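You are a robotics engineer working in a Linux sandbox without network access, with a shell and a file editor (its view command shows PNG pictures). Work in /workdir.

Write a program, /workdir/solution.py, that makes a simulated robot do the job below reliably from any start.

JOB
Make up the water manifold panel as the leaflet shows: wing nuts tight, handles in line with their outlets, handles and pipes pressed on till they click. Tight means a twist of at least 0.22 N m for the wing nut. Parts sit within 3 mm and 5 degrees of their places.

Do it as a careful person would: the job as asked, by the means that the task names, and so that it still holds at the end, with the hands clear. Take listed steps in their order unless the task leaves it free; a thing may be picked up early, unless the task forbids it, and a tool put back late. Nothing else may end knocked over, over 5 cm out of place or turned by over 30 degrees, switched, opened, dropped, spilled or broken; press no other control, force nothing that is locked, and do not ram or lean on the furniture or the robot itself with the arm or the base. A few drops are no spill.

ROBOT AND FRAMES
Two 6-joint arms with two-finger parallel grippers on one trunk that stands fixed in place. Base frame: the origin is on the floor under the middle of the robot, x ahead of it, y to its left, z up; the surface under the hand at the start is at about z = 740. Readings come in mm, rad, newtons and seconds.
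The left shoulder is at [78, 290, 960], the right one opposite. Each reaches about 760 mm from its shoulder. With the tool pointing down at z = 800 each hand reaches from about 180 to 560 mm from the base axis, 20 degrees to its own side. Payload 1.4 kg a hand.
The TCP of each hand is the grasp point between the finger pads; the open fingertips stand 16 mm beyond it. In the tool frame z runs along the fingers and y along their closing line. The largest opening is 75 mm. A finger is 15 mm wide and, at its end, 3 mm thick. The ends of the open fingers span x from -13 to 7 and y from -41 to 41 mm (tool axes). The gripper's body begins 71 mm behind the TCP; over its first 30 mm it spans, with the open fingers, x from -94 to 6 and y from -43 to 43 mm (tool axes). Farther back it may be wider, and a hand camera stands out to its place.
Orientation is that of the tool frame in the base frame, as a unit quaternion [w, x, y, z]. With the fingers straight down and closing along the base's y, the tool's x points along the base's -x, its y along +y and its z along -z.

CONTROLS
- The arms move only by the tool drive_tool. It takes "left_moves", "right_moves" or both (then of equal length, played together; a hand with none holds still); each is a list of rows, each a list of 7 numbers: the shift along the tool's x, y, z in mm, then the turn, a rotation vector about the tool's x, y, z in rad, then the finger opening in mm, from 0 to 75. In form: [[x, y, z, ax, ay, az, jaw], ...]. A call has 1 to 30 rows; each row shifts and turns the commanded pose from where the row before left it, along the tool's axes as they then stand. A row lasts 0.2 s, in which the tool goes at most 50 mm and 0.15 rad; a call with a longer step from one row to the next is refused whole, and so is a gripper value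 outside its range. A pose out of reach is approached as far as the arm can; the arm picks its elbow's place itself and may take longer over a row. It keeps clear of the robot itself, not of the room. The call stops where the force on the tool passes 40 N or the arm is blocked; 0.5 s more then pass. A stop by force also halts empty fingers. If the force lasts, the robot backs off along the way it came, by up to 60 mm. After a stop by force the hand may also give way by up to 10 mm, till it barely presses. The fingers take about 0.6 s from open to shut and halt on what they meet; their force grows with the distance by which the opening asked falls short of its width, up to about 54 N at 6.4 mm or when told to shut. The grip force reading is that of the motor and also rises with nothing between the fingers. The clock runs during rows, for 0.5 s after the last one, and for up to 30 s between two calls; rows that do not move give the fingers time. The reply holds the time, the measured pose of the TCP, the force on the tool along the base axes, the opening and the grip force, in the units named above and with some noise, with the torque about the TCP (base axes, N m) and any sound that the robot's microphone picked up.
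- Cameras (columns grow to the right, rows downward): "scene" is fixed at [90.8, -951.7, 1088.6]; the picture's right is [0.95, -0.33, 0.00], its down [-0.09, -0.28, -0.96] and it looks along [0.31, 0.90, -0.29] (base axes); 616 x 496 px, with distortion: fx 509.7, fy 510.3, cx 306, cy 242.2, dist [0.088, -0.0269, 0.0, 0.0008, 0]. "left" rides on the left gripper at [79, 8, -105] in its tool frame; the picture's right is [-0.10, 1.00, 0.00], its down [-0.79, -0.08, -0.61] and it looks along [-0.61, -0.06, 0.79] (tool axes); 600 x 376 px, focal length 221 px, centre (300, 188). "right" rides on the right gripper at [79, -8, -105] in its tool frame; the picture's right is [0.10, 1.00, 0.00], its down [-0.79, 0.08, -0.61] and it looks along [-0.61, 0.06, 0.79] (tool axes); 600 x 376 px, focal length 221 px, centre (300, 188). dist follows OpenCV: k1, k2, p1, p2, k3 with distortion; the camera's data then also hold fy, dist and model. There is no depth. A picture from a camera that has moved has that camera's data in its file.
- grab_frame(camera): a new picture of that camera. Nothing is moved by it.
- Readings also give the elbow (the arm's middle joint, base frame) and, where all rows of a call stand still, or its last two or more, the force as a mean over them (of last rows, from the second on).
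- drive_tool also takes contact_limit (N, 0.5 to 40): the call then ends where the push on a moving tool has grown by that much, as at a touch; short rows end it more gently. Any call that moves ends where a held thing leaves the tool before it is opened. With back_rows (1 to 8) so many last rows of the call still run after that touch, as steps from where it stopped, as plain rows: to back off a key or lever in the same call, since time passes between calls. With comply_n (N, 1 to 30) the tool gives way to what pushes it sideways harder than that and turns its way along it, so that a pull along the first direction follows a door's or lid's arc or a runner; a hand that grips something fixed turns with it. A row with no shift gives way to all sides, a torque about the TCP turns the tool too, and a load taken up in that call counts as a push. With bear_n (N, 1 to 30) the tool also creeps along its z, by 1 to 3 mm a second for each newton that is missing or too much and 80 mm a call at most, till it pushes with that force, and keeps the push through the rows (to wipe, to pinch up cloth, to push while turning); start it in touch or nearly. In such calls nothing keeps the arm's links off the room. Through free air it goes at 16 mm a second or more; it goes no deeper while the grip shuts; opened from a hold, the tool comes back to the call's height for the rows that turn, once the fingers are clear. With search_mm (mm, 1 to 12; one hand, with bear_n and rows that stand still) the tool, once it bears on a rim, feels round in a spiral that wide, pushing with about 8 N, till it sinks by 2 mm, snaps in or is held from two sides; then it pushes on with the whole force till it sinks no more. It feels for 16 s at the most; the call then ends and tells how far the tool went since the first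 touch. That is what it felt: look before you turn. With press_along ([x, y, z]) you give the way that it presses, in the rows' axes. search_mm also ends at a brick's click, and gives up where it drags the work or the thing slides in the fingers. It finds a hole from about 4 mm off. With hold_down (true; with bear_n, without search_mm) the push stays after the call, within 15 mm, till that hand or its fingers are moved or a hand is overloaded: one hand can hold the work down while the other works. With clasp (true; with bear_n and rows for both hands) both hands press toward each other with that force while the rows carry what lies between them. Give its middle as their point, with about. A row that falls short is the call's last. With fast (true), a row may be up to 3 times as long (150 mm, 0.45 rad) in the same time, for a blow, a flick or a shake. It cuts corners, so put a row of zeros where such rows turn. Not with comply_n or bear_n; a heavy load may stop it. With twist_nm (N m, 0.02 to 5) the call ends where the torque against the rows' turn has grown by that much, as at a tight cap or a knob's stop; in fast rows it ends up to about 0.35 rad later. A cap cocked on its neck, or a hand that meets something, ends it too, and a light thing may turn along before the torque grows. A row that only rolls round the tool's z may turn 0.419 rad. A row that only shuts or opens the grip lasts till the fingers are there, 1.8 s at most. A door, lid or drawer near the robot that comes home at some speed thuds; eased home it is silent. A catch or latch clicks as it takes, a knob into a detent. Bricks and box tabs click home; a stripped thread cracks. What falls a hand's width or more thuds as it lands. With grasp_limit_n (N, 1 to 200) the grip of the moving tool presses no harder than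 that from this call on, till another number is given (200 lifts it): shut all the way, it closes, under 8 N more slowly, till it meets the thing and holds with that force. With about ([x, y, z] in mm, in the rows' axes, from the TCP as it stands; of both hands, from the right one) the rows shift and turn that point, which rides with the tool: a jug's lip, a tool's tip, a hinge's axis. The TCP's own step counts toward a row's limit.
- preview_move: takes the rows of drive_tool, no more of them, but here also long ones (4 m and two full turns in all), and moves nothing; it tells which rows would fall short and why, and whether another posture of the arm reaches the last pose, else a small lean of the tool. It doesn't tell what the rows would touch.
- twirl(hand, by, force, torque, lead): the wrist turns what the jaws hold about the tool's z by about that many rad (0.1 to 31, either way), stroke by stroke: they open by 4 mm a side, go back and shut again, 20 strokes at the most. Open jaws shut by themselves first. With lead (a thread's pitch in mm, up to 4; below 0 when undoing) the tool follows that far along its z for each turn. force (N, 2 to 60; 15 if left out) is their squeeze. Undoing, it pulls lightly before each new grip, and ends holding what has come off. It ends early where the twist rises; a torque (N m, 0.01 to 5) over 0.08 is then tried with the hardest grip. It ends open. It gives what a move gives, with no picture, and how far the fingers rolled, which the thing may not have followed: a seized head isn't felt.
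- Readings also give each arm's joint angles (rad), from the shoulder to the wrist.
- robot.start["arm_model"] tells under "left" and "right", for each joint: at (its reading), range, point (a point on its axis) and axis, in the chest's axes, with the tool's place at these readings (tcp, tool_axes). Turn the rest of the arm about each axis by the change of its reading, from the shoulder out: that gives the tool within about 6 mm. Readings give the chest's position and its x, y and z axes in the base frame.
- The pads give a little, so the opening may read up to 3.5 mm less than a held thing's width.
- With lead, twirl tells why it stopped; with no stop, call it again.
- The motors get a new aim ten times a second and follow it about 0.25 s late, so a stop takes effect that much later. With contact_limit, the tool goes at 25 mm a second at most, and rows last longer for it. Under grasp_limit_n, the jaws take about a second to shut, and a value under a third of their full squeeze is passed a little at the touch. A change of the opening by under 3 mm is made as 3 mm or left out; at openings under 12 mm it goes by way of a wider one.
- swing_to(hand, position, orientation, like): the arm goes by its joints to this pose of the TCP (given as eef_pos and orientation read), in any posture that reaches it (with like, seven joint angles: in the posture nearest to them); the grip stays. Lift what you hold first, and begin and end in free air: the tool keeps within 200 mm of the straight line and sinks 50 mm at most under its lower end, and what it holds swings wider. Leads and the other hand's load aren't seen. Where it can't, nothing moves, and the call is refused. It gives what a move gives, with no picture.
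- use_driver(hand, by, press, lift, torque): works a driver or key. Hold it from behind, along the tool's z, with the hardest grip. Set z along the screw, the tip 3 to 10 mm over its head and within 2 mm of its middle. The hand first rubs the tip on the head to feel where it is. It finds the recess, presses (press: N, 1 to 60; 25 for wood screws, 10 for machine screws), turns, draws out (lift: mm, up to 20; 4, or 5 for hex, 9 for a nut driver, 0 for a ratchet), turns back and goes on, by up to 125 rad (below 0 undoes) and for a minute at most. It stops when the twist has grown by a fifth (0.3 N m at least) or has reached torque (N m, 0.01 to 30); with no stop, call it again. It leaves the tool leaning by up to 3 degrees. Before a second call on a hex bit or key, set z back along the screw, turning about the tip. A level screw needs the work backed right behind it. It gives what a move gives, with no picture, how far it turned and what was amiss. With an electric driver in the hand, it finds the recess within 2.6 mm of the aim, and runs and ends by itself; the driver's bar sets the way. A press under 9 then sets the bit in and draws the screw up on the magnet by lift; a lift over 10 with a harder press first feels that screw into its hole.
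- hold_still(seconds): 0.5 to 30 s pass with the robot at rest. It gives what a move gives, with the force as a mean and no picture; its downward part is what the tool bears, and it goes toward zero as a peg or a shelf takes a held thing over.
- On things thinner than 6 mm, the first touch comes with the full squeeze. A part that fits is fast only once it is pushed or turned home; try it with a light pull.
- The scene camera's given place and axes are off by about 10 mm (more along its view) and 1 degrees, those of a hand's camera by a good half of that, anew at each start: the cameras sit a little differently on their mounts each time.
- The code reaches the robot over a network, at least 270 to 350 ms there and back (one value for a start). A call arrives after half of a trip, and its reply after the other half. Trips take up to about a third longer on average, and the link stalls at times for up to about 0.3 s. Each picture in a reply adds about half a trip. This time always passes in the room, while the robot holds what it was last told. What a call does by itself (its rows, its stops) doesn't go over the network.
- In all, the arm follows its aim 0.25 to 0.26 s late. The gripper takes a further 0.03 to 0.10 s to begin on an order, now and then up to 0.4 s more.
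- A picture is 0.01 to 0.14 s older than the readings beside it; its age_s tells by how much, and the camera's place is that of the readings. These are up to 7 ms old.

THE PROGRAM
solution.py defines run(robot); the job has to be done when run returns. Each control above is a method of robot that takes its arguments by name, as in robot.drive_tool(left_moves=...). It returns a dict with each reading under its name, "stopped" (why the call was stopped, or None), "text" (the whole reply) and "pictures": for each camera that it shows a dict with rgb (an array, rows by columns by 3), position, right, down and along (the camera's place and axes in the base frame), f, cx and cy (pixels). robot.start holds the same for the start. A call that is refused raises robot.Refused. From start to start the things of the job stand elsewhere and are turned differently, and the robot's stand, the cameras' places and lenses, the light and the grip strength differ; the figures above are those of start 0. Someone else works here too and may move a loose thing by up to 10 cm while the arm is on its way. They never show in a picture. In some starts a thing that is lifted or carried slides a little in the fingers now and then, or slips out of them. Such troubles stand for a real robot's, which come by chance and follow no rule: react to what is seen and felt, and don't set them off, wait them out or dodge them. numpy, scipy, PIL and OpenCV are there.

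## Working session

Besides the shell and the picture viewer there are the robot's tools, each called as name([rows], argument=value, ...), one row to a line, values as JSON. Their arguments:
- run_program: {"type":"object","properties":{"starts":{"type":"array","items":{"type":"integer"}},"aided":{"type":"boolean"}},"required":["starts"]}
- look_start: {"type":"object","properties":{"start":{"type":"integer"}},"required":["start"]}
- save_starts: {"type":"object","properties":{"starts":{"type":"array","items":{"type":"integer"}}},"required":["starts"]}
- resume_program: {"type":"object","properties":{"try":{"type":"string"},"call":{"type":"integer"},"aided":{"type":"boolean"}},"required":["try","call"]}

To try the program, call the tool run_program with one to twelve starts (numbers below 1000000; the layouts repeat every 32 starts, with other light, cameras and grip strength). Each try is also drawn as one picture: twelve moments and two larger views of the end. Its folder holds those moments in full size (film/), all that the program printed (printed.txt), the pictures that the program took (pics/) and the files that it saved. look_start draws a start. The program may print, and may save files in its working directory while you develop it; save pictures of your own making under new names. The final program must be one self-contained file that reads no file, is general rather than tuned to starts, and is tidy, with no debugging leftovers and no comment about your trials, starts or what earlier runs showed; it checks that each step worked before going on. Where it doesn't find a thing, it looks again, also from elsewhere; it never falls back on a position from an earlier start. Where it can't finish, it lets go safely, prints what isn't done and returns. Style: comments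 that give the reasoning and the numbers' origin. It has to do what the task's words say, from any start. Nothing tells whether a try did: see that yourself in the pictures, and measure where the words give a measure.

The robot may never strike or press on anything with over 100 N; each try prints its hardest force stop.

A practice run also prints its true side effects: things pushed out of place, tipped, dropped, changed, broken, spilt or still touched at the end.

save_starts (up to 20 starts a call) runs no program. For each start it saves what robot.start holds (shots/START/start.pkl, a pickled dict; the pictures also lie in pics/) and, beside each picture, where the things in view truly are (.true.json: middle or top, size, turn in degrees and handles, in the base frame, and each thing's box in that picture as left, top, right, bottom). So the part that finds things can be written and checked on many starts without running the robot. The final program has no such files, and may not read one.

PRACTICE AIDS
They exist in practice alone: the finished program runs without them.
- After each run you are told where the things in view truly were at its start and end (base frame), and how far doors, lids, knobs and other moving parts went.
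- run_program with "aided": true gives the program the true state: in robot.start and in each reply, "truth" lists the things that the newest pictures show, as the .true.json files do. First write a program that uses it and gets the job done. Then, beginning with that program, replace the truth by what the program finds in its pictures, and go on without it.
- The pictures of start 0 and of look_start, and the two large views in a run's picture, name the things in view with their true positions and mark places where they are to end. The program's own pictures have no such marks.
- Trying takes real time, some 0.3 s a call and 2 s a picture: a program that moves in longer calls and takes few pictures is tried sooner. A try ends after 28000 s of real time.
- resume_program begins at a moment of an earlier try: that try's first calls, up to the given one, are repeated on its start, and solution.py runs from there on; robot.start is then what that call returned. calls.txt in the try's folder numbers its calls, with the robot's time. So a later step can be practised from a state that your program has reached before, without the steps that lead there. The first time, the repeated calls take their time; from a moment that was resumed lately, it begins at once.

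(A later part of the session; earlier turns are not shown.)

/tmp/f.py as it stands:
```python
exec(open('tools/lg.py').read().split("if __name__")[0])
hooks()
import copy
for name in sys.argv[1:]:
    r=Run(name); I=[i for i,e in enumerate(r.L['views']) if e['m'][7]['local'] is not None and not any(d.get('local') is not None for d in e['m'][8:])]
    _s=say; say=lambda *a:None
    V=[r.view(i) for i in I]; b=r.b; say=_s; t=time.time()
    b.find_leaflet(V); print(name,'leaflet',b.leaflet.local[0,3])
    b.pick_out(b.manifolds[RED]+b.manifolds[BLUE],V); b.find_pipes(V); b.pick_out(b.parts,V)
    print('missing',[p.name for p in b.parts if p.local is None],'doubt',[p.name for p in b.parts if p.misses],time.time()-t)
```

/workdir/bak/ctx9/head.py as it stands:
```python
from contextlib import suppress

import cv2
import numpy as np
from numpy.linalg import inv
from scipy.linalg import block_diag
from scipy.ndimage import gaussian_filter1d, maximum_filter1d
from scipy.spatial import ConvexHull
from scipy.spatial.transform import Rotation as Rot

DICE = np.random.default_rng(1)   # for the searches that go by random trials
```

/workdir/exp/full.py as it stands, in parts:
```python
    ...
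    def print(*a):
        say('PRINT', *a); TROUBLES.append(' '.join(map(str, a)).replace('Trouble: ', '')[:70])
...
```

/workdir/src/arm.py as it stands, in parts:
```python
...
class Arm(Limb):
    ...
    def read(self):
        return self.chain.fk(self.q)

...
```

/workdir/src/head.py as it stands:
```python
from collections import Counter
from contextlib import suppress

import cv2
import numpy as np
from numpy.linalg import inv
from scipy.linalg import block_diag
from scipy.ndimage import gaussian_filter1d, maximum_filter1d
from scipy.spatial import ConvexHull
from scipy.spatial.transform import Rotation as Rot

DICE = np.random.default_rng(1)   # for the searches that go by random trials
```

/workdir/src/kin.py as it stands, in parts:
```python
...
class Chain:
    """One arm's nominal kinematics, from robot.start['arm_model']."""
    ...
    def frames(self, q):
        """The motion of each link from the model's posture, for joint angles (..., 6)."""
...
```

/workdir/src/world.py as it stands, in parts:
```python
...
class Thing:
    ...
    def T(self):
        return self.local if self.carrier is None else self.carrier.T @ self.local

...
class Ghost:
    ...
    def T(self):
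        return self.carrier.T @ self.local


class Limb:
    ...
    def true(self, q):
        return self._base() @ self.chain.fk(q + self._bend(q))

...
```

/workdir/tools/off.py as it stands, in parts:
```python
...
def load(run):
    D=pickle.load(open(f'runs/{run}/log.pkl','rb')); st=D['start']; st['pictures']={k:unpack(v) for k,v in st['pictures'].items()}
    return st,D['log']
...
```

```bash
cd /workdir; cat exp/debug.py | cut -c1-220; cat tools/plantest.py | cut -c1-220; cat tools/mk.sh
```

```text
# ---- development only
import pickle, time, os, sys, traceback, copy
np.set_printoptions(suppress=True, linewidth=200, precision=2)
LOG = dict(views=[], calls=[]); T0 = time.time(); NCALL = [0]; VERBOSE = [0]; START = [None]; BENCH = [None]
def say(*a):
    s = '[%d %.0fs] ' % (NCALL[0], time.time() - T0) + ' '.join(str(x) for x in a)
    open('trace.txt', 'a').write(s + '\n')
def err(A, B):
    return np.r_[A[:3, 3] - B[:3, 3], np.degrees(rotvec(A[:3, :3] @ B[:3, :3].T))].round(1)
class Spy:
    def __init__(s, r): s.r = r; s.start = r.start; s.Refused = r.Refused; s.truth = r.start.get('truth')
    def __getattr__(s, n):
        f = getattr(s.r, n)
        def g(**k):
            NCALL[0] += 1; out = f(**k)
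            if out.get('truth'): s.truth = out['truth']
            LOG['calls'].append((NCALL[0], n, k, {a: b for a, b in out.items() if a not in ('pictures', 'text')}))
            if n != 'grab_frame':
                h = k.get('hand') or ('left' if 'left_moves' in k else 'right')
                extra = [l for l in out['text'].split('\n') if not l.startswith(('time', 'left', 'right', 'chest', 'stopped'))]
                if VERBOSE[0] or out['stopped'] or extra:
                    say('   ', len(k.get(h + '_moves', [])), {a: b for a, b in k.items() if 'moves' not in a}, out.get(h + '_eef_pos'), 'F', out.get(h + '_mean force', out.get(h + '_force')), 'M', out.get(h + '_ft_torque
            return out
        return g
def state(b):
    m = b.world.members
    return dict(P=b.world.P.copy(), m=[{k: (('ref', m.index(v)) if any(v is x for x in m) else v) for k, v in t.__dict__.items()
        if k in ('local', 'carrier', 'error', 'q', 'q_seen', 'load', 'balance', 'aim', 'jaw', 'held', 'mount', 'seat', 'opening', 'width', 'home', 'misses', 'tight', 'stalls')} for t in m], leaflet=b.leaflet.local.copy()
def restore(b, s):
    if 'leaflet' in s: b.leaflet.local = s['leaflet']
    m = b.world.members; b.world.P = s['P'].copy() if 'P' in s else b.world.P
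    for t, d in zip(m, s['m']):
        for k, v in d.items():
            if k != 'opening': setattr(t, k, m[v[1]] if isinstance(v, tuple) and len(v) and isinstance(v[0], str) and v[0] == 'ref' else v)
        if 'opening' in d: t.set(t.q, d['opening'])
def mark(b, name):
    say('MARK', name); pickle.dump(dict(state(b), call=NCALL[0], start=START[0]), open('mark_%s.pkl' % name, 'wb'))
def short(t): return ''.join(w[:3] for w in t.name.split()[:2])
def hook(cls, name):
    def deco(g):
        f = getattr(cls, name); setattr(cls, name, lambda s, *a, **k: g(f, s, *a, **k))
    return deco
def log_view(b, v):
    st = state(b); del st['P']; LOG['views'].append(dict(copy.deepcopy(st), call=NCALL[0], hand=v.limb.hand, report={b.world.members.index(t): r for t, r in v.report.items()})); v.index = len(LOG['views']) - 1
def hooks():
    @hook(Lookout, '__init__')
    def _(f, b, robot): f(b, robot); BENCH[0] = b
    @hook(View, 'anchor')
    def _(f, v, thing):
        f(v, thing); b = BENCH[0]; log_view(b, v); arm = v.limb
        say(' look', v.index, arm.hand[0], ' '.join('%s %.2f' % (short(t), q) for t, (q, n) in v.report.items() if n > 25 and (q < .45 and t.name != 'fingers' or t is arm.held or t is b.panel or t is WATCH[0])), *[f(b, a
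    @hook(Lookout, 'look')
    def _(f, b, arm, watch=None, *a, **k): WATCH[0] = watch; return f(b, arm, watch, *a, **k)
    @hook(Search, 'share')
    def _(f, s, T):
        q = f(s, T); say(' search', s.kind.name, s.point.round(), '->', carry(T, s.kind.shape.middle[None])[0].round(), 'tilt %.0f' % np.degrees(np.arccos(T[2, 2].clip(-1, 1))), '%.2f' % q); return q
    for name in MORE: name()
WATCH = [None]; MORE = []; NOTE = []
def dump(): LOG['start'] = START[0]; pickle.dump(LOG, open('log.pkl', 'wb'))
RUN = run
def run(robot):
    r = Spy(robot); START[0] = robot.start; hooks()
    try: experiment(r)
    except Exception: print(traceback.format_exc()[-300:]); say(traceback.format_exc())
    dump(); print('calls', NCALL[0], 'secs', round(time.time() - T0), 'cpu', round(time.process_time()))
def resumed(robot, path, cls):
    s = pickle.load(open(path, 'rb')); now = robot.start; robot.start = START[0] = s['start']; b = cls(robot); restore(b, s); NCALL[0] = s['call']; b.surveyed = True
    return b
def truth(b, word, near):
    c = [t for t in b.robot.truth or [] if word in t['name']]
    if not c: return None
    t = min(c, key=lambda t: np.linalg.norm(np.array(t['centre']) - near)); return t['centre'], t['yaw'], t['tilt']
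exec(open("/workdir/tools/lg.py").read().split("if __na"+"me")[0])
def truth_of(n):
    out={}
    for f in sorted(glob.glob(f'shots/{n}/pics/*.true.json')):
        for t in json.load(open(f))['things']: out[(t['name'],tuple(t['centre']))]=t
    return list(out.values())
Zr=lambda a: rot(UP*np.radians(a))
def true_pose(t):
    n,p,y=t['name'],np.array(t['centre']),t['yaw']; col=RED if 'red' in n or 'hot' in n else BLUE
    if 'panel' in n: return 'panel',pose(Zr(y+90),[*p[:2],BOARD_Z])
    if 'manifold' in n: k=1 if col==RED else -1; R=Zr(y+90*k); return n,pose(R,[*(p-R@[36*k,6.3,0])[:2],773])
    if 'bar' in n: return n,pose(Zr(y+90),[*p[:2],754])
    if 'handle' in n: R=Zr(y+90)@rot([np.radians(t['tilt']),0,0]); return n.replace('valve ',''),pose(R,p-R@[0,0,9])
    if 'nut' in n: R=Zr(y)@rot([np.radians(t['tilt']),0,0]); return n,pose(R,p-R@[0,0,10])
    return n.replace(' stub',''),pose(None,p-[0,0,45])
class Fake:
    Refused=KeyError
    def __init__(s,n): s.start=pickle.load(open(f'shots/{n}/start.pkl','rb'))
def setup(b,n):
    tr=[true_pose(t) for t in truth_of(n)]; left=list(b.parts); c=spread(UP,.01,.01,1,1)
    for p in b.parts: p.local=None; p.carrier=None; p.seat=None; p.tight=False; p.misses=0
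    rp=sorted([T[:3,3] for m,T in tr if m=='red pipe'],key=lambda p:p[0]); d=rp[-1]-rp[0]; R=rot(UP*np.arctan2(d[1],d[0]))
    b.tray.put(pose(R,rp[0]-R@[5,-346,0]),c); b.leaflet.local[0,3]=211
    for m,T in tr:
        if m=='panel': b.panel.put(T,c)
        elif 'pipe' not in m: p=[p for p in left if p.name==m][0]; left.remove(p); p.put(T,c)
    for s,col in ((1,BLUE),(-1,RED)):
        for p,(x,y) in zip(b.pipes[col],RACK): p.put(b.tray.T@pose(None,[x,s*y,0]),c)
OUT=[]
class Dry(Job):
    def review(s,p):
        if p.local is None: raise Trouble('hidden')
    def take(s,r):
        OUT.append('%s%.0f%s%d>%d'%(short(r.part)[-3:-2].upper(),r.cost,r.arm.hand[0],np.degrees(lean_of(r.part.T@r.pick)),np.degrees(lean_of(r.target@r.hold)))+('' if r.goal is not None else '~')) if r.cost>LIMIT else 0
        r.part.lay(r.settled,s.panel,.01,.01,1,1); s.moving=r.part
    def set_down(s,*a): pass
    def set_aside(s,p): super().set_aside(p); OUT.append('(aside)')
    def offer(s,arm,seat,m): s.moving.seat=seat; raise StopIteration
    def tighten(s,nut):
        nut.tight=True
        tot=0;n=0
        while tot<13*np.pi and n<8:
            arm,way,grip,turns=s.plan_stroke(nut,n>2); nut.lay(s.on_stud(nut,turns[-1]),s.panel,.01,.01,1,1); tot+=turns[-1]; n+=1
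            if n==3: nut.local[2,3]=53
        OUT.append('[%s %.1f w%d l%d]'%(arm.hand[0],tot/n,nut.kind.width[way],np.degrees(lean_of(nut.T@grip))))
if __name__=='__main__':
  b=None; LIMIT=float(sys.argv[2])
  for n in eval(sys.argv[1]):
    if n==14: continue
    if b is None: b=Dry(Fake(n))
    setup(b,n); OUT.clear(); t=time.time()
    b.surveyed=True; bad=[]
    while True:
        step,parts=b.to_do()
        if not parts: break
        p=parts[0]
        try: step(p)
        except StopIteration: pass
        except Trouble as e:
            if 'hidden' not in str(e): OUT.append('!!!%s %s %s'%(step.__name__,p.name,p.middle.round()))
            p.seat=pose(None,[999,0,0]); p.tight=True
    print(n,b.panel.T[:2,3].round(),'%.0fs'%(time.time()-t),' '.join(OUT),flush=True)
#!/bin/sh
# mk.sh [experiment]: builds solution.py (with the development hooks if an experiment is named)
cd /workdir
F=""; for f in head kin solid shapes world find space arm plan work hands job; do [ -f src/$f.py ] && F="$F src/$f.py"; done
if [ -n "$1" ]; then cat $F exp/debug.py $(for e in "$@"; do echo exp/$e.py; done) > solution.py; else cat $F > solution.py; fi
python3 -m py_compile solution.py
```

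```bash
cd /workdir; sed -n 135,260p src/world.py; cat > /tmp/fitk.py <<'E'
import numpy as np, pickle
exec(open('/workdir/src/head.py').read()); exec(open('/workdir/src/kin.py').read())
from numpy.linalg import inv
np.set_printoptions(suppress=True,linewidth=200,precision=2)
def jac(ch,q):
    F=np.array(ch.frames(q)); p=np.einsum('jab,jb->ja',F[:,:3,:3],ch.point)+F[:,:3,3]; ax=np.einsum('jab,jb->ja',F[:,:3,:3],ch.axis); T=F[-1]@ch.home
    return np.hstack([np.cross(ax,T[:3,3]-p)/1000,ax])
for s in 0,7:
    ch=Chain(pickle.load(open(f'/workdir/shots/{s}/start.pkl','rb')),'right')
    D=np.load(f'/workdir/runs/024_start{s}/press.npy')
    tau=np.array([jac(ch,d[19:25])@d[13:19] for d in D]); L=D[:,1:7]
    for j in range(6):
        k=-(tau[:,j]@L[:,j])/(tau[:,j]@tau[:,j]); A=np.c_[-tau[:,j],np.ones(len(D))]; c=np.linalg.lstsq(A,L[:,j],rcond=None)[0]
        print(s,j,round(k,2),c,np.std(L[:,j]+k*tau[:,j]).round(1))
    print(np.c_[D[:,0],D[:,13:19],D[:,25],L[:,3],tau[:,3]][:12])
E
python3 /tmp/fitk.py
```

```text
        return true - self._bend(true - self._bend(true))

    def room(self, T):
        """How far from the joints' limits these true poses are, in rad."""
        true, _ = self.chain.ik(inv(self._base()) @ T)
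        q = true - self._bend(self.q)
        limits = np.minimum(q - self.chain.lo, self.chain.hi - q).min(-1)
        return np.minimum(limits, q[..., 2] - self.chain.zero[2] - 0.4)   # a nearly straight elbow cannot be placed finely

    @property
    def T(self):
        if self._T is None:
            self._T = self.true(self.q)
        return self._T

    @property
    def lens(self):
        return self.mount @ nudge(self.error[self.MOUNT])

    @property
    def camera(self):
        return self.T @ self.lens

    def jacobian(self, camera=False):
        p, axes, _ = self._joints(self.q + self._bend(self.q))
        joints = adjoint(self._base()) @ np.hstack([axes, np.cross(p, axes)]).T
        J = np.zeros((6, len(self.world.P)))
        J[:, self.slot] = np.hstack([adjoint(self._base() @ pose(None, self.chain.point[0])), joints,
                                     joints * self._torques(self.q), joints, adjoint(self.camera) * camera])
        return J

    def loosen(self, times):
        self.world.P[self.play, self.play] += np.diag((times * self.SIGMA[self.PLAY]) ** 2)

    def age(self):
        """Lets the passing error fade by the way that the arm has gone since the last picture."""
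        keep = 0.95 * np.exp(-np.linalg.norm(self.q - self.q_seen) / 0.5)
        self.q_seen = self.q.copy()
        self.world.P[self.play] *= keep
        self.world.P[:, self.play] *= keep
        self.loosen(np.sqrt(1 - keep ** 2))
        self.error[self.PLAY] *= keep
        self._T = None


def camera_pose(picture):
    axes = np.array([picture['right'], picture['down'], picture['along']]).T
    return pose(Rot.from_matrix(axes).as_matrix(), picture['position'])


# The tint of each stuff (red against green, yellow against blue) and how far it strays.
TINTS = {RED: (0.35, 0.23, 0.13, 0.13), BLUE: (-0.09, -0.28, 0.06, 0.11), WOOD: (0.08, 0.17, 0.04, 0.055),
         MAT: (-0.01, 0.035, 0.03, 0.05), GREY: (0.02, 0.045, 0.035, 0.05), STEEL: (0.03, 0.05, 0.06, 0.09),
         BRASS: (0.12, 0.32, 0.09, 0.12), BLACK: (0.015, 0.04, 0.04, 0.055), HAND: (0.01, 0.01, 0.09, 0.12)}


def tint(rgb):
    r, g, b = np.moveaxis(np.asarray(rgb, 'f4'), -1, 0)
    total = r + g + b + 12   # the 12 calms the grain in the darkest pixels
    return np.stack([(r - g) / total, (r + g - 2 * b) / total / 3 ** 0.5], -1)


def gloom(rgb):
    """From 0 to 1: how far a pixel may be black stuff whatever its tint, as that mirrors what is near."""
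    return 1 / (1 + (rgb.sum(-1, keepdims=True) / 150) ** 2)


class View:
    """One picture of a hand's camera."""

    def __init__(self, limb, picture):
        self.limb, self.rgb = limb, np.ascontiguousarray(picture['rgb'][..., :3])
        self.f = picture['f']
        self.centre = np.array([picture['cx'], picture['cy']]) - 0.5   # pixel centres lie on whole numbers
        self.size = np.array(self.rgb.shape[1::-1])
        self.q = limb.chain.ik(camera_pose(picture) @ inv(limb.mount))[0]
        self.report = {}   # for each thing the share of its edges that were matched, and their length

    @property
    def floats(self):
        return self.rgb.astype('f4')

    def anchor(self, thing):
        """Keeps the camera's pose relative to a thing, so that it follows later corrections."""
        self.ground, self.local = thing, inv(thing.T) @ self.limb.camera
        self.fingers = [Ghost(part.shape, inv(thing.T) @ part.T, thing) for part in (self.limb.fingers, self.limb.palm)]

    @property
    def camera(self):
        return self.ground.T @ self.local

    def share(self, *things):
        """The matched share of these things' edges, or None where too little of them is in sight."""
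        seen = np.array([self.report[t] for t in things if t in self.report]).reshape(-1, 2)
        return np.average(seen[:, 0], weights=seen[:, 1]) if seen[:, 1].sum() > 25 else None

    def project(self, p):
        return p[..., :2] / np.maximum(p[..., 2:], 1) * self.f + self.centre

    def rays(self, uv):
        return unit(np.concatenate([(uv - self.centre) / self.f, np.ones(uv.shape[:-1] + (1,))], -1))

    def inside(self, uv, margin=2):
        return ((uv >= margin) & (uv <= self.size - 1 - margin)).all(-1)


def cast(things, eye, rays):
    """Distance, stuff, normal and index of the thing that each ray meets first."""
    depth, stuff = np.full(len(rays), np.inf), np.zeros(len(rays), int)
    normal, which = np.zeros_like(rays), np.full(len(rays), -1)
    for k, thing in enumerate(things):
        T = thing.T
        d, s, n = thing.shape.cast((eye - T[:3, 3]) @ T[:3, :3], rays @ T[:3, :3])
        first = d < depth
        depth[first], stuff[first], normal[first], which[first] = d[first], s[first], n[first] @ T[:3, :3].T, k
    return depth, stuff, normal, which


class Edges:
    """The things' edges as a camera should see them, and the edges near them in its picture."""

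    def __init__(self, view, things, reach):
        C, scenery = view.limb.camera, things + [t for t in view.limb.world.things() if t not in things]
        found = []
        for k, thing in enumerate(things):
            M = inv(C) @ thing.T
0 0 3.1 [3.08 0.62] 1.5
0 1 2.83 [2.34 3.11] 2.8
0 2 2.2 [ 2.58 -1.28] 2.4
0 3 53.0 [53.85 13.1 ] 22.0
0 4 43.22 [43.23 -0.03] 6.3
0 5 37.41 [39.64  1.37] 2.9
[[  0.    -0.24  -0.21   2.51  -0.01   0.04  -0.01 789.    -3.63   0.22]
 [  0.    -2.02  -0.94   3.15   0.     0.03  -0.01 785.69  -0.89   0.7 ]
 [  0.    -4.41  -1.86   7.13  -0.02  -0.03   0.04 784.99  -8.64   1.44]
 [  0.    -3.15  -1.22  11.29  -0.02  -0.04  -0.02 784.49 -15.21   1.27]
 [  0.    -3.    -1.6   15.29  -0.01  -0.11   0.   783.68 -24.68   1.39]
 [  0.    -0.41  -0.17  19.28  -0.05  -0.07  -0.01 783.18 -34.49   0.92]
 [  0.     0.62   0.09  24.15  -0.05  -0.13  -0.02 782.69 -44.11   0.84]
 [  0.     0.23  -0.32  26.99  -0.07  -0.17   0.02 781.28 -50.13   1.1 ]
 [  0.     2.17   0.88  29.56  -0.09  -0.14  -0.02 779.07 -60.46   0.77]
 [  0.7   -0.1   -0.4    3.17   0.     0.1    0.01 787.41 -10.99  -0.24]
 [  0.7   -0.44  -0.2    4.52  -0.08   0.11   0.04 785.27  -8.04  -0.32]
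 [  0.7   -3.77  -1.71  10.3   -0.04   0.09  -0.02 784.29   6.04  -0.33]]
7 0 2.91 [2.9  0.48] 1.4
7 1 2.82 [2.27 3.43] 2.1
7 2 2.12 [ 2.13 -0.02] 3.9
7 3 59.74 [60.46 13.45] 21.3
7 4 52.22 [52.22 -0.1 ] 8.3
7 5 57.53 [57.29 -0.19] 4.2
[[  0.    -2.09  -0.11   2.03  -0.01   0.06  -0.04 789.23 -10.25   0.65]
 [  0.    -0.56  -0.19   2.24  -0.01   0.05   0.01 786.23  -6.63   0.31]
 [  0.     0.46   0.37   6.72   0.     0.06   0.02 785.22 -13.37   0.27]
 [  0.     0.02   0.35  11.34   0.02   0.04  -0.02 784.62 -20.56   0.59]
 [  0.     1.04   0.33  15.69   0.04  -0.01   0.   784.09 -30.76   0.53]
 [  0.     2.4    0.59  21.35   0.12   0.01  -0.04 783.1  -32.89   0.48]
 [  0.     0.74   0.39  25.09   0.13  -0.07   0.   781.94 -46.28   1.04]
 [  0.     2.69   0.92  28.02   0.13  -0.02   0.02 781.38 -59.58   0.8 ]
 [  0.7   -1.    -0.34   3.16   0.02   0.02  -0.01 787.65  -9.29  -0.12]
 [  0.7   -1.4   -0.16   4.72  -0.03   0.06  -0.01 785.11  -4.77  -0.17]
 [  0.7   -2.82  -0.53   9.29  -0.04   0.04  -0.02 784.75   6.77  -0.43]
 [  0.7   -3.99  -0.87  11.56  -0.01   0.04   0.   784.27  15.48  -0.48]]
```

```bash
cd /workdir; for s in 0 2; do grep -h "ROUTE.*\(handle\|pipe\)\|PRINT" runs/023_start$s/trace.txt | cut -c1-150; done; grep -h "ROUTE" runs/023_start16/trace.txt runs/023_start28/trace.txt | cut -c1-150
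```

```text
[534 2378s] ROUTE red handle [ 328. -440.  763.] tilt 0 cost 1.2 right w 16.0 d 10 lean [10. 10.] goal 0 [ 508. -187.  811.] 1s
[563 2457s] ROUTE red handle [ 235. -399.  749.] tilt 179 cost 20.9 right w 16.0 d 10 lean [10. 10.] goal None [ 410. -378.  772.] 3s
[577 2490s] ROUTE red handle [ 410. -378.  763.] tilt 180 cost 15.6 right w 39.6 d 10 lean [30. 45.] goal None [329.  46. 768.] 3s
[592 2526s] ROUTE red handle [334.  49. 762.] tilt 87 cost 7.3 left w 39.6 d 12 lean [17. 70.] goal 1 [509. -87. 811.] 1s
[627 2673s] PRINT Trouble: the red handle has not clicked
[629 2688s] ROUTE red handle [ 286. -495.  763.] tilt 1 cost 1.3 right w 16.0 d 10 lean [10. 10.] goal 0 [ 510. -135.  811.] 1s
[657 2779s] ROUTE blue handle [269. 206. 748.] tilt 87 cost 14.1 left w 39.6 d 10 lean [3. 3.] goal None [326.  50. 763.] 4s
[672 2824s] ROUTE blue handle [333.  56. 763.] tilt 87 cost 7.0 left w 39.6 d 12 lean [37. 50.] goal 1 [ 376. -134.  811.] 1s
[701 2939s] ROUTE blue handle [269.  -9. 748.] tilt 87 cost 13.1 right w 39.6 d 12 lean [5. 3.] goal None [ 415. -368.  763.] 3s
[716 2982s] ROUTE blue handle [ 412. -376.  763.] tilt 87 cost 6.2 right w 39.6 d 12 lean [37. 50.] goal 0 [ 376. -185.  811.] 1s
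[753 3127s] ROUTE blue handle [306. 119. 763.] tilt 1 cost 1.3 right w 16.0 d 10 lean [11. 10.] goal 0 [377. -85. 811.] 1s
[779 3207s] ROUTE red handle [511. -85. 821.] tilt 1 cost 1.8 right w 16.0 d 10 lean [21. 20.] goal 0 [511. -86. 811.] 1s
[808 3291s] ROUTE red pipe [ 445. -483.  799.] tilt 0 cost 1.7 right w 16 d 0 lean [20. 20.] goal 0 [ 551. -187.  809.] 1s
[837 3369s] ROUTE red pipe [ 505. -483.  799.] tilt 1 cost 2.1 right w 16 d 9 lean [20. 20.] goal 0 [ 552. -137.  809.] 1s
[865 3451s] ROUTE red pipe [ 565. -484.  799.] tilt 0 cost 2.5 right w 16 d 0 lean [30. 30.] goal 0 [552. -86. 809.] 1s
[928 3662s] PRINT Trouble: the red pipe does not go onto its seat
[941 3699s] ROUTE blue pipe [450. 209. 799.] tilt 1 cost 1.5 left w 16 d 0 lean [ 9. 10.] goal 2 [336. -85. 809.] 2s
[971 3785s] ROUTE blue pipe [509. 209. 799.] tilt 0 cost 2.0 left w 16 d 0 lean [20. 20.] goal 1 [ 335. -135.  809.] 2s
[999 3876s] ROUTE blue pipe [570. 209. 799.] tilt 1 cost 2.7 left w 16 d 0 lean [30. 30.] goal 0 [ 335. -184.  809.] 2s
[1041 4008s] ROUTE red pipe [361.  85. 798.] tilt 0 cost 2.5 right w 16 d 0 lean [30. 30.] goal 0 [553. -86. 809.] 1s
[1079 4137s] PRINT The panel is made up.
[1079 4137s] PRINT calls 1079 secs 4137 cpu 277
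[59 103s] PRINT Trouble: the right camera does not find the panel
[116 210s] PRINT Trouble: the right camera does not find the panel
[177 381s] ROUTE red handle [ 206. -227.  763.] tilt 0 cost 1.6 right w 39.6 d 10 lean [10. 10.] goal 36 [ 274. -587.  754.] 1s
[739 2635s] ROUTE red handle [ 302. -494.  763.] tilt 0 cost 0.7 right w 16.0 d 7 lean [0. 0.] goal 0 [ 434. -306.  811.] 1s
[763 2712s] ROUTE red handle [ 326. -428.  763.] tilt 1 cost 1.3 right w 16.0 d 7 lean [1. 0.] goal 0 [ 433. -256.  811.] 1s
[794 2828s] ROUTE red handle [ 274. -587.  763.] tilt 1 cost 1.3 right w 16.0 d 7 lean [ 9. 10.] goal 0 [ 433. -206.  811.] 1s
[819 2915s] ROUTE blue handle [250. -82. 763.] tilt 2 cost 1.1 right w 16.0 d 7 lean [2. 0.] goal 0 [ 300. -306.  811.] 1s
[847 3010s] ROUTE blue handle [242.  33. 763.] tilt 0 cost 0.7 right w 16.0 d 7 lean [0. 0.] goal 0 [ 299. -256.  811.] 1s
[870 3081s] ROUTE blue handle [241. -22. 763.] tilt 1 cost 0.7 right w 16.0 d 7 lean [1. 0.] goal 0 [ 299. -206.  811.] 1s
[893 3154s] ROUTE red pipe [ 370. -604.  799.] tilt 0 cost 1.3 right w 16 d 0 lean [0. 0.] goal 0 [ 474. -306.  809.] 1s
[921 3243s] ROUTE red pipe [ 491. -605.  799.] tilt 0 cost 1.8 right w 16 d 0 lean [10. 10.] goal 1 [ 474. -206.  809.] 1s
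[965 3388s] ROUTE red pipe [ 431. -604.  799.] tilt 0 cost 1.4 right w 16 d 0 lean [0. 0.] goal 0 [ 475. -256.  809.] 1s
[1006 3531s] ROUTE blue pipe [375.  88. 799.] tilt 0 cost 1.4 right w 16 d 0 lean [0. 0.] goal 2 [ 259. -206.  809.] 1s
[1031 3619s] ROUTE blue pipe [436.  88. 799.] tilt 1 cost 2.2 right w 16 d 0 lean [20. 20.] goal 1 [ 259. -257.  809.] 1s
[1067 3743s] ROUTE blue pipe [496.  87. 799.] tilt 0 cost 3.3 right w 16 d 9 lean [30. 30.] goal 0 [ 258. -307.  809.] 1s
[1135 4029s] PRINT Trouble: the blue pipe does not go onto its seat
[1148 4067s] ROUTE blue pipe [288.  28. 799.] tilt 0 cost 1.1 right w 16 d 9 lean [0. 0.] goal 0 [ 259. -307.  809.] 1s
[1176 4151s] PRINT The panel is made up.
[1176 4152s] PRINT calls 1176 secs 4152 cpu 344
[66 173s] ROUTE hot manifold [ 438. -317.  780.] tilt 0 cost 1.0 right w 20.3 d 8 lean [10. 10.] goal 0 [426. -94. 797.] 1s
[88 267s] ROUTE blue handle [214. -37. 747.] tilt 87 cost 7.5 right w 17.0 d 10 lean [11. 10.] goal 57 [ 425. -323.  762.] 2s
[102 332s] ROUTE cold manifold [438. 130. 780.] tilt 1 cost 1.1 left w 20.3 d 8 lean [ 9. 10.] goal 0 [366. -93. 797.] 1s
[127 453s] ROUTE clamp bar [334. 238. 761.] tilt 180 cost 2.2 left w 16 d 11.0 lean [0. 0.] goal 0 [396.  -1. 812.] 1s
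[152 551s] ROUTE clamp bar [ 335. -425.  760.] tilt 179 cost 2.0 right w 16 d 11.0 lean [11. 10.] goal 0 [ 396. -185.  812.] 1s
[60 158s] ROUTE hot manifold [ 579. -315.  780.] tilt 0 cost 2.5 right w 30.4 d 8 lean [14. 14.] goal 0 [567. -91. 797.] 0s
```

```bash
cd /workdir; grep -h "STROKE" runs/023_start0/trace.txt runs/023_start2/trace.txt | grep "True" | cut -c1-200; grep -h -B3 "PRINT Trouble: the right camera" runs/023_start2/trace.txt | cut -c1-150 | head -5; sed -n 1,60p src/find.py | grep -n "def \|\"\"\"" ; cat > /tmp/pan.py <<'E'
import json,glob,numpy as np
for n in range(32):
    for f in sorted(glob.glob(f'/workdir/shots/{n}/pics/*.true.json')):
        P=[t for t in json.load(open(f))['things'] if 'panel' in t['name']]
        if P: print(n,np.round(P[0]['centre'][:2]).astype(int).tolist(),P[0]['yaw'],end=' | '); break
E
python3 /tmp/pan.py
```

```text
[184 647s] STROKE r w15 d8 lean 2 plan 3.24 True z 58.5  5N/-0.07
[253 1010s] STROKE r w15 d8 lean 0 plan 3.24 True z 55.2  5N/-0.10
[351 1473s] STROKE r w15 d11 lean 10 plan 3.24 True z 52.1  8N/0.41 3N/0.70
[435 1940s] STROKE r w15 d8 lean 10 plan 3.24 True z 55.4  1N/-0.10
[459 2045s] STROKE r w38 d8 lean 10 plan 3.24 True z 54.5  2N/-0.06
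[534 2377s] STROKE r w15 d11 lean 10 plan 3.11 True z 52.4  9N/0.21 4N/0.34 11N/0.54 8N/0.46 3N/0.72
[498 1738s] STROKE r w15 d11 lean 1 plan 3.24 True z 52.1  7N/0.45 8N/0.89
[542 1930s] STROKE r w38 d8 lean 0 plan 3.24 True z 57.7  4N/-0.07
[566 2024s] STROKE r w38 d8 lean 0 plan 3.24 True z 57.5  5N/-0.10
[599 2148s] STROKE r w38 d8 lean 0 plan 3.24 True z 56.7  5N/-0.08
[623 2219s] STROKE r w38 d8 lean 0 plan 3.24 True z 56.2  5N/-0.08
[739 2634s] STROKE r w38 d8 lean 1 plan 3.24 True z 52.4  5N/0.41 3N/-0.07 5N/0.40 9N/0.56 6N/0.69
[20 44s]  look 7 l pan 0.79 
[22 47s]  look 8 l pan 0.83 
[25 53s]  look 9 l pan 0.91 
[59 103s] PRINT Trouble: the right camera does not find the panel
--
5:def colour_mask(view, colour):
10:def blobs(mask, least):
15:def ground(view, uv, z):
16:    """Where the pixels' rays meet a level plane."""
22:def find_strips(view):
23:    """The middles of the panel's hot and cold strips: two parallel 150 x 26 mm patches, 216 mm apart."""
39:def pin(world, view, thing, local, seen, sigma):
40:    """Draws points of a thing toward the lines of sight through where they seem to be."""
51:def slopes(rgb):
52:    """The picture's gradients as a tensor (uu, uv, vv) of trace 1, and how much of an edge each pixel is."""
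60:def clues(views, things, stuff, points):
0 [440, -133] -90.0 | 1 [499, -229] -89.0 | 2 [379, -256] -91.0 | 3 [393, -240] -90.0 | 4 [484, -126] -89.0 | 5 [509, -185] 96.0 | 6 [391, -104] -88.0 | 7 [451, -210] -88.0 | 8 [547, -95] -89.0 | 9 [504, -108] -88.0 | 10 [436, -122] -91.0 | 11 [489, -181] -90.0 | 12 [509, -264] -87.0 | 13 [538, -225] -90.0 | 15 [543, -153] -92.0 | 16 [391, -97] -90.0 | 17 [449, -202] -88.0 | 18 [440, -190] -90.0 | 19 [443, -30] -93.0 | 20 [492, -67] -89.0 | 21 [440, -90] -90.0 | 22 [488, -103] -88.0 | 23 [548, -95] -90.0 | 24 [540, -190] -90.0 | 25 [489, -111] -91.0 | 26 [447, -68] -89.0 | 27 [490, -90] -90.0 | 28 [540, -90] -90.0 | 29 [484, -45] -89.0 | 30 [495, -100] -89.0 | 31 [446, -269] -89.0 | 
```

```bash
cd /workdir; cat src/find.py
```

```text
# ---------------------------------------------------------------- finding things

def colour_mask(view, colour):
    a, b = np.moveaxis(tint(cv2.GaussianBlur(view.rgb, (0, 0), 0.7) * view.limb.balance), -1, 0)
    return {RED: (a > 0.17) & (a > 0.9 * b), BLUE: (b < -0.13) & (a < -0.02), WOOD: b > 0.1}[colour]


def blobs(mask, least):
    count, labels, stats, _ = cv2.connectedComponentsWithStats(mask.astype('u1'))
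    return [np.argwhere(labels == k)[:, ::-1].astype(float) for k in range(1, count) if stats[k, 4] >= least]


def ground(view, uv, z):
    """Where the pixels' rays meet a level plane."""
    C = view.limb.camera
    rays = view.rays(uv) @ C[:3, :3].T
    return C[:3, 3] + rays * (z - C[2, 3]) / np.minimum(rays[..., 2:], -0.05)


def find_strips(view):
    """The middles of the panel's hot and cold strips: two parallel 150 x 26 mm patches, 216 mm apart."""
    strips = {}
    for colour in (RED, BLUE):
        strips[colour] = []
        for uv in blobs(colour_mask(view, colour), 80):
            corners = cv2.boxPoints(cv2.minAreaRect(ground(view, uv, BOARD_Z + 4)[:, :2].astype('f4')))
            short, long = sorted([corners[1] - corners[0], corners[2] - corners[1]], key=np.linalg.norm)
            sizes = np.linalg.norm([long, short], axis=1)
            if 115 < sizes[0] < 200 and 15 < sizes[1] < 50 and view.inside(uv, 1).all():
                strips[colour].append((np.append(corners.mean(0), BOARD_Z + 4), np.append(unit(long), 0)))
    pairs = [(abs(np.linalg.norm(a - b) - 216) / 55 + abs(u @ unit(a - b)) / 0.3 + abs(v @ unit(a - b)) / 0.3, a, b)
             for a, u in strips[RED] for b, v in strips[BLUE]]
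    misfit, hot, cold = min(pairs, key=lambda pair: pair[0], default=(9, None, None))
    return (hot, cold) if misfit < 1.8 else None


def pin(world, view, thing, local, seen, sigma):
    """Draws points of a thing toward the lines of sight through where they seem to be."""
    limb = view.limb
    sights = unit(carry(inv(limb.camera), np.array(seen)))
    A, J, miss = thing.jacobian() - limb.jacobian(camera=True), [], []
    for p, sight in zip(carry(thing.T, np.array(local, float)), sights @ limb.camera[:3, :3].T):
        across = np.eye(3) - np.outer(sight, sight)
        J.append(np.c_[np.cross(p, across), across] @ A)
        miss.append(across @ (limb.camera[:3, 3] - p))
    world.measure(np.vstack(J), np.concatenate(miss), sigma)


def slopes(rgb):
    """The picture's gradients as a tensor (uu, uv, vv) of trace 1, and how much of an edge each pixel is."""
    smooth = cv2.GaussianBlur(rgb, (0, 0), 0.7)
    u, v = (cv2.Sobel(smooth, cv2.CV_32F, *order, scale=1 / 8) for order in ((1, 0), (0, 1)))
    tensor = np.array([u * u, u * v, v * v]).sum(3)
    size = tensor[0] + tensor[2] + 1e-6
    return tensor / size, size / (size + (2 + 0.025 * smooth.sum(2)) ** 2), size / cv2.dilate(size, None)


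def clues(views, things, stuff, points):
    """How much the pictures show at each point that the known things don't explain: that colour, or for grey stuff any edges."""
    total, count = np.zeros((2,) + points.shape[:-1])
    for view in views:
        C, size = view.camera, view.size // 4
        uv = np.mgrid[:size[1], :size[0]][::-1].reshape(2, -1).T * 4 + 1.5
        _, seen, normal, _ = cast(things + view.fingers, C[:3, 3], view.rays(uv) @ C[:3, :3].T)
        seen, upward = seen.reshape(size[::-1]).astype('u1'), normal[:, 2].reshape(size[::-1]) > 0.9
        if stuff in (RED, BLUE):
            sign, known = colour_mask(view, stuff), np.isin(seen, (stuff, HAND))
        elif stuff == WOOD:
            sign, known = colour_mask(view, stuff), seen != NONE
        else:
            sign = slopes(view.floats)[1] ** 2
            known = (seen != NONE) & ~(np.isin(seen, (MAT, WOOD)) & upward) | (cv2.dilate(seen, None) != seen)
            if stuff == BLACK:   # at least its sides are darker than the mat
                light = view.floats.sum(2)
                sign *= 0.3 + (cv2.erode(light, np.ones((5, 5))) < 0.6 * np.median(np.append(light[2::4, 2::4][seen == MAT], 0)))
        known = cv2.dilate(known.astype('u1'), None)
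        p = carry(inv(C), points)
        uv = view.project(p)
        inside = view.inside(uv, 4) & (p[..., 2] > 40)
        u, v = np.moveaxis(np.rint(uv).astype(int) * inside[..., None], -1, 0)
        weight = inside * (known[v // 4, u // 4] == 0) * (250 / np.linalg.norm(p, axis=-1)) ** 4
        total, count = total + weight * sign[v, u], count + weight
    return total / (count + 0.1)


class Pattern:
    """A shape's visible edges as seen from all sides, so that many poses can be tried at once."""
    SIDES, SAMPLES = 260, 56

    def __init__(self, shape):
        self.shape, self.own = shape, shape.stuff[0]
        k = np.arange(self.SIDES) + 0.5
        z, a = 1 - 2 * k / self.SIDES, k * np.pi * (3 - 5 ** 0.5)
        self.sides = np.c_[np.sqrt(1 - z * z) * np.cos(a), np.sqrt(1 - z * z) * np.sin(a), z]
        self.rows, self.length = np.zeros((self.SIDES, self.SAMPLES, 7), 'f4'), np.zeros(self.SIDES)

    def _learn(self, side):
        shape = self.shape
        eye = shape.middle + self.sides[side] * (170 + shape.radius)
        p, run = np.moveaxis(shape.edges[shape.outline(eye), :2], 1, 0)
        across = np.cross(run, unit(p - eye))
        length = np.linalg.norm(across, axis=1) + 1e-9
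        step = 0.5 * across / length[:, None]
        depth, stuff, normal = (a.reshape(3, len(p), -1) for a in shape.cast(eye, unit(np.vstack([p, p - step, p + step]) - eye)))
        border, crease = (stuff[1] != stuff[2])[:, 0], (normal[1] * normal[2]).sum(1) < 0.5
        weight = np.cumsum(length * np.where(border, 1, 0.3 * crease) * (depth[0, :, 0] > np.linalg.norm(p - eye, axis=1) - 0.5))
        inner = (stuff[1:] == self.own)[..., 0]
        rows = np.c_[p, run * np.where(inner[1], -1, 1)[:, None], border & inner.any(0)]
        self.rows[side] = rows[np.searchsorted(weight, (np.arange(self.SAMPLES) + 0.5) / self.SAMPLES * weight[-1])]
        self.length[side] = weight[-1]

    def seen_from(self, eyes):
        """For each eye: samples (point, way along the edge, whether the own stuff ends there) and their length."""
        side = ((eyes - self.shape.middle) @ self.sides.T).argmax(1)
        for k in np.unique(side[self.length[side] == 0]):
            self._learn(k)
        return self.rows[side], self.length[side]


class Patch:
    """The piece of a picture round a point, as tables of how well an edge of each direction fits at each pixel."""
    WAYS, WIDTHS = 16, (3.5, 2.2, 1.3, 0.7)

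    def __init__(self, view, pattern, point, reach, things):
        self.pattern, self.from_base = pattern, inv(view.camera)
        p = carry(self.from_base, point[None])[0]
        self.distance = np.linalg.norm(p)
        pixels = view.f * self.distance / p[2] ** 2   # to the mm, at the most
        scale = min(1, 70 / (pixels * pattern.shape.radius))
        half = int((pattern.shape.radius + reach) * pixels * scale) + 6
        self.f, self.centre = view.f * scale, (view.centre - view.project(p)) * scale + half
        grid = np.mgrid[:2 * half + 1, :2 * half + 1][::-1].transpose(1, 2, 0)
        uv = ((grid - self.centre) / scale + view.centre).astype('f4')
        rgb = cv2.GaussianBlur(view.floats, (0, 0), 0.5 / scale) if scale < 0.8 else view.floats
        rgb = cv2.remap(rgb, uv, None, cv2.INTER_CUBIC, borderMode=cv2.BORDER_REPLICATE).clip(0)
        tensor, edge, ridge = slopes(rgb)
        # What stands in front of the point's level hides it; there a pose is neither right nor wrong.
        C, coarse = view.camera, uv[::3, ::3]
        rays = view.rays(coarse.reshape(-1, 2)) @ C[:3, :3].T
        depth, stuff = cast(things + view.fingers, C[:3, 3], rays)[:2]
        hidden = (np.minimum(depth, 1e4) * rays[:, 2] + C[2, 3] > point[2] + 4) & (depth < self.distance + 10) | (stuff == HAND)
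        hidden = cv2.dilate(hidden.reshape(coarse.shape[:2]).astype('u1'), np.ones((2, 2)))
        self.open = (hidden[grid[..., 1] // 3, grid[..., 0] // 3] == 0) & view.inside(uv)
        self.open[[0, -1]] = self.open[:, [0, -1]] = False
        usual = np.array(TINTS[pattern.own], 'f4')
        rgb = cv2.GaussianBlur(rgb, (0, 0), 0.7)
        off = (tint(rgb * view.limb.balance) - usual[:2]) / usual[2:] * (1 - gloom(rgb) * (pattern.own == BLACK))
        suits = (0.08 + np.exp(-0.5 * (off ** 2).sum(2))).clip(0, 0.5) / 0.5
        tables = []
        for a in np.arange(self.WAYS) * 2 * np.pi / self.WAYS:
            c, s = np.cos(a), np.sin(a)
            plain = edge * ridge ** 0.5 * (tensor[0] * c * c + 2 * tensor[1] * c * s + tensor[2] * s * s) ** 4
            inner, outer = (np.roll(suits, (k * round(2.2 * s), k * round(2.2 * c)), (0, 1)) for k in (1, -1))
            tables += [plain, plain * inner * (1 - 0.6 * outer * (pattern.own in (RED, BLUE)))]
        tables = np.stack(tables, -1).astype('f4')
        self.tables = [cv2.GaussianBlur(cv2.dilate(tables, np.ones((2 * int(w) + 1,) * 2)), (0, 0), 0.5 + w / 2.5) for w in self.WIDTHS]

    def match(self, T, level):
        """For each pose: the mean fit of its edges where they are in sight, and their length in mm."""
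        A = (self.from_base @ T).astype('f4')
        rows, length = self.pattern.seen_from(-np.einsum('nji,nj->ni', A[:, :3, :3], A[:, :3, 3]))
        p, run = carry(A, rows[..., :3]), rows[..., 3:6] @ A[:, :3, :3].transpose(0, 2, 1)
        flat = p[..., :2] / np.maximum(p[..., 2:], 1)
        run = run[..., :2] - flat * run[..., 2:]
        way = np.rint(np.arctan2(-run[..., 0], run[..., 1]) * (self.WAYS / 2 / np.pi)).astype('i4') % self.WAYS
        u, v = np.moveaxis(np.rint(flat * self.f + self.centre).astype('i4').clip(0, len(self.open) - 1), -1, 0)
        seen = self.open[v, u]
        fit = self.tables[level][v, u, 2 * way + rows[..., 6].astype('i4')]
        return (fit * seen).sum(1) / seen.sum(1).clip(1), length * seen.mean(1)


class Search:
    """Finds a part's pose near a point: random poses, the best of them varied in ever smaller steps."""
    CHANCE = 0.2   # the fit that edges reach by luck

    def __init__(self, views, kind, point, reach, things):
        self.kind, self.point, self.reach = kind, point, reach
        patches = []
        for view in views:
            p = carry(inv(view.camera), point[None])[0]
            if p[2] > 50 and view.inside(view.project(p), 4):
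                patches.append((np.linalg.norm(p) ** 2 / p[2], view))
        patches = [Patch(view, kind.pattern, point, reach, things) for _, view in sorted(patches, key=lambda pair: pair[0])[:4]]
        self.patches = sorted(patches, key=lambda patch: -patch.open.mean() * patch.f / patch.distance)[:3]

    def merit(self, T, level):
        return sum((fit - self.CHANCE) * length for fit, length in (patch.match(T, level) for patch in self.patches))

    def share(self, T):
        fit, length = np.array([patch.match(T[None], 2) for patch in self.patches]).reshape(-1, 2).T
        return fit @ length / max(length.sum(), 6 * self.kind.shape.radius)

    def _vary(self, T, free, size):
        """Copies of poses, turned about the vertical and shifted; the free ones in all six ways."""
        shape = self.kind.shape
        step = DICE.normal(size=(len(T), 6)) * size * DICE.uniform(0.3, 1.3, (len(T), 1))
        step[:, [0, 1, 5]] *= np.where(free[:, None], 1, [0, 0, 0.15])
        R, middle = rot(step[:, :3] * 1.3 / shape.radius) @ T[:, :3, :3], carry(T, shape.middle[None])[:, 0]
        return poses(R, middle + step[:, 3:] - R @ shape.middle)

    def refine(self, T, free, first=0):
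        """The best pose that these lead to, and whether it is a free one."""
        pixel = min(patch.distance / patch.f for patch in self.patches)
        for level, keep, brood in ((0, 90, 20), (1, 50, 30), (1, 30, 40), (2, 20, 50), (2, 14, 60), (3, 10, 80), (3, 6, 80))[first:]:
            merit = self.merit(T, level)
            best = np.argsort(-merit * np.where(free, 0.9, 1))[:keep]   # a free pose has more ways to fit by luck
            T, free = T[best], free[best]
            young = self._vary(np.repeat(T, brood, 0), np.repeat(free, brood), 0.9 * Patch.WIDTHS[level] * pixel)
            young[::brood] = T
            T = young[self.merit(young, level).reshape(-1, brood).argmax(1) + brood * np.arange(len(T))]
            if keep == 30:   # a part that looks much the same either way up must be tried both ways
                T, free = np.concatenate([T, T[:10] @ self.kind.flip]), np.r_[free, free[:10]]
        best = (self.merit(T, 3) * np.where(free, 0.9, 1)).argmax()
        return T[best], free[best]

    def lying(self, relief, count=5000):
        """The best pose that rests on what is there: as on a plane, or at any tilt where the ground has a step."""
        shape = self.kind.shape
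        xy = self.point[:2] + DICE.normal(size=(count, 2)) * self.reach / 2.2
        R = spin(UP, DICE.uniform(0, 2 * np.pi, count)) @ np.array(self.kind.rests)[DICE.integers(len(self.kind.rests), size=count), :3, :3]
        heights = relief.top(xy[:200] + DICE.normal(size=(200, 2)) * min(shape.radius / 3, 8))
        free = (np.ptp(heights) > 5) & (np.arange(count) % 2 == 0)
        R = rot(DICE.normal(size=(count, 3)) * [1, 1, 0] * min(12 / shape.radius, 0.5) * free[:, None]) @ R
        p = (shape.hull - shape.middle).astype('f4') @ R.transpose(0, 2, 1).astype('f4')
        z = (relief.top(xy[:, None] + 0.88 * p[..., :2]) - p[..., 2]).max(1)
        return self.refine(poses(R, np.c_[xy, z] - R @ shape.middle), free)
```

```bash
cd /workdir; sed -n '/^class World/,$p' src/world.py
```

```text
class World:
    """One Kalman filter over the errors of both arms and the poses of all things."""

    def __init__(self):
        self.P, self.members = np.zeros((0, 0)), []

    def allot(self, member, size):
        self.members.append(member)
        self.P = np.pad(self.P, (0, size))
        return slice(len(self.P) - size, len(self.P))

    def things(self):
        return [m for m in self.members if isinstance(m, Thing) and m.local is not None]

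    def shift(self, step):
        for member in self.members:
            member.shift(step[member.slot])

    def save(self):
        return self.P.copy(), [m.error.copy() if isinstance(m, Limb) else m.local for m in self.members]

    def restore(self, saved):
        self.P = saved[0].copy()
        for member, state in zip(self.members, saved[1]):
            if isinstance(member, Limb):
                member.shift(state - member.error)
            else:
                member.local = state

    def _solve(self, H, b):
        used = np.nonzero(H.any(0))[0]
        gain = self.P[:, used] @ np.linalg.inv(np.eye(len(used)) + H[np.ix_(used, used)] @ self.P[np.ix_(used, used)])
        return gain @ b[used], gain @ H[np.ix_(used, used)] @ self.P[used]

    def measure(self, J, miss, sigma):
        """A plain update: rows J of the state miss what was measured by so much."""
        step, gained = self._solve(J.T @ J / sigma ** 2, J.T @ miss / sigma ** 2)
        self.shift(step)
        self.P -= (gained + gained.T) / 2

    def _guess(self, edges, groups):
        """A first estimate for the fit: the things are tried in turn, the largest first."""
        P, estimate = self.P.copy(), np.zeros(len(self.P))
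        for thing, rows, A in sorted(groups, key=lambda group: -edges.weight[group[1]].sum()):
            rows = np.nonzero(rows & edges.sharp)[0]
            rows = rows[::len(rows) // 150 + 1]
            mean, cov, J = A @ estimate, A @ P @ A.T, edges.J[rows]
            doubt = np.sqrt(((J @ cov) * J).sum() / max(len(rows), 1))
            if doubt > 0.8 and len(rows) > 12:
                motion, share = edges.trial(rows, mean, cov, doubt)
                if share > 0.3:
                    H = 12 * J.T @ J / len(rows)
                    gain = P @ A.T @ np.linalg.solve(H @ cov + np.eye(6), H)
                    estimate, P = estimate + gain @ (motion - mean), P - gain @ A @ P
        return estimate

    def fit(self, view, things, rounds=2, reach=18):
        """Fits the things' edges to a picture; returns each one's matched share and edge length."""
        limb = view.limb
        total, gained, width, report = np.zeros(len(self.P)), 0 * self.P, 3.5, {}
        for turn in range(rounds):
            edges = Edges(view, things, 3 if turn else reach)
            if not len(edges.uv):
                break
            lens = limb.jacobian(camera=True)
            groups = [(things[k], edges.which == k, things[k].jacobian() - lens) for k in np.unique(edges.which)]
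            estimate = total if turn else self._guess(edges, groups)
            doubt, expected = np.zeros((2, len(edges.uv)))
            for thing, rows, A in groups:
                doubt[rows] = ((edges.J[rows] @ (A @ self.P @ A.T)) * edges.J[rows]).sum(1)
                expected[rows] = edges.J[rows] @ (A @ (estimate - total))
            doubt = 1 + 2 * np.sqrt(doubt.clip(0))
            for _ in range(4):
                near = np.minimum(doubt, width)
                offset, score = edges.pick(expected, near)
                weight = edges.weight * score / (1 + (2 * (offset - expected) / near) ** 2) ** 2 / 0.5 ** 2
                weight *= edges.sharp | (near < 2)
                H, b = np.zeros_like(self.P), np.zeros(len(self.P))
                for thing, rows, A in groups:
                    JW = edges.J[rows].T * weight[rows]
                    info = JW @ edges.J[rows]
                    soft = np.linalg.inv(np.eye(6) + info @ self._shared(edges.points[rows], view))
                    H += A.T @ soft @ info @ A
                    b += A.T @ soft @ JW @ offset[rows]
                estimate, gained = self._solve(H, b + H @ total)
                for thing, rows, A in groups:
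                    expected[rows] = edges.J[rows] @ (A @ (estimate - total))
                width = max(width * 0.85, 1.2)
            self.shift(estimate - total)
            total = estimate
            offset, score = edges.pick(expected, np.ones(len(expected)))
            good = np.minimum(score * 2, 1) * (abs(offset - expected) < 1)
            report = {thing: (np.average(good[rows], weights=edges.weight[rows]), edges.weight[rows].sum() * 2.5)
                      for thing, rows, A in groups}
        self.P -= (gained + gained.T) / 2
        return report

    def even_out(self, view):
        """Sets the camera's white balance so that the mat has its usual tint."""
        uv = np.mgrid[10:view.size[0]:12, 5:view.size[1]:12].reshape(2, -1).T
        C = view.limb.camera
        mat = uv[cast(self.things(), C[:3, 3], view.rays(uv) @ C[:3, :3].T)[1] == MAT]
        if len(mat) > 40:
            rgb = view.floats[mat[:, 1], mat[:, 0]] + 4
            gains = np.array([0.34, 0.35, 0.31]) / np.median(rgb / rgb.sum(1, keepdims=True), 0)
            view.limb.balance += 0.4 * (gains.clip(0.85, 1.15) - view.limb.balance).astype('f4')

    @staticmethod
    def _shared(points, view):
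        """The error that all edges of a thing share in one picture (blur, light, my models): 0.25 pixel."""
        middle = points.mean(0)
        sight = middle - view.limb.camera[:3, 3]
        mm = 0.25 * np.linalg.norm(sight) / view.f
        size = points.std(0).sum() * 1.5 + 3
        A = adjoint(pose(None, middle))
        deep = max(mm * np.linalg.norm(sight) / size, mm)
        return A @ spread(unit(sight), 0.5 * mm / size, mm / size, mm, deep) @ A.T
```

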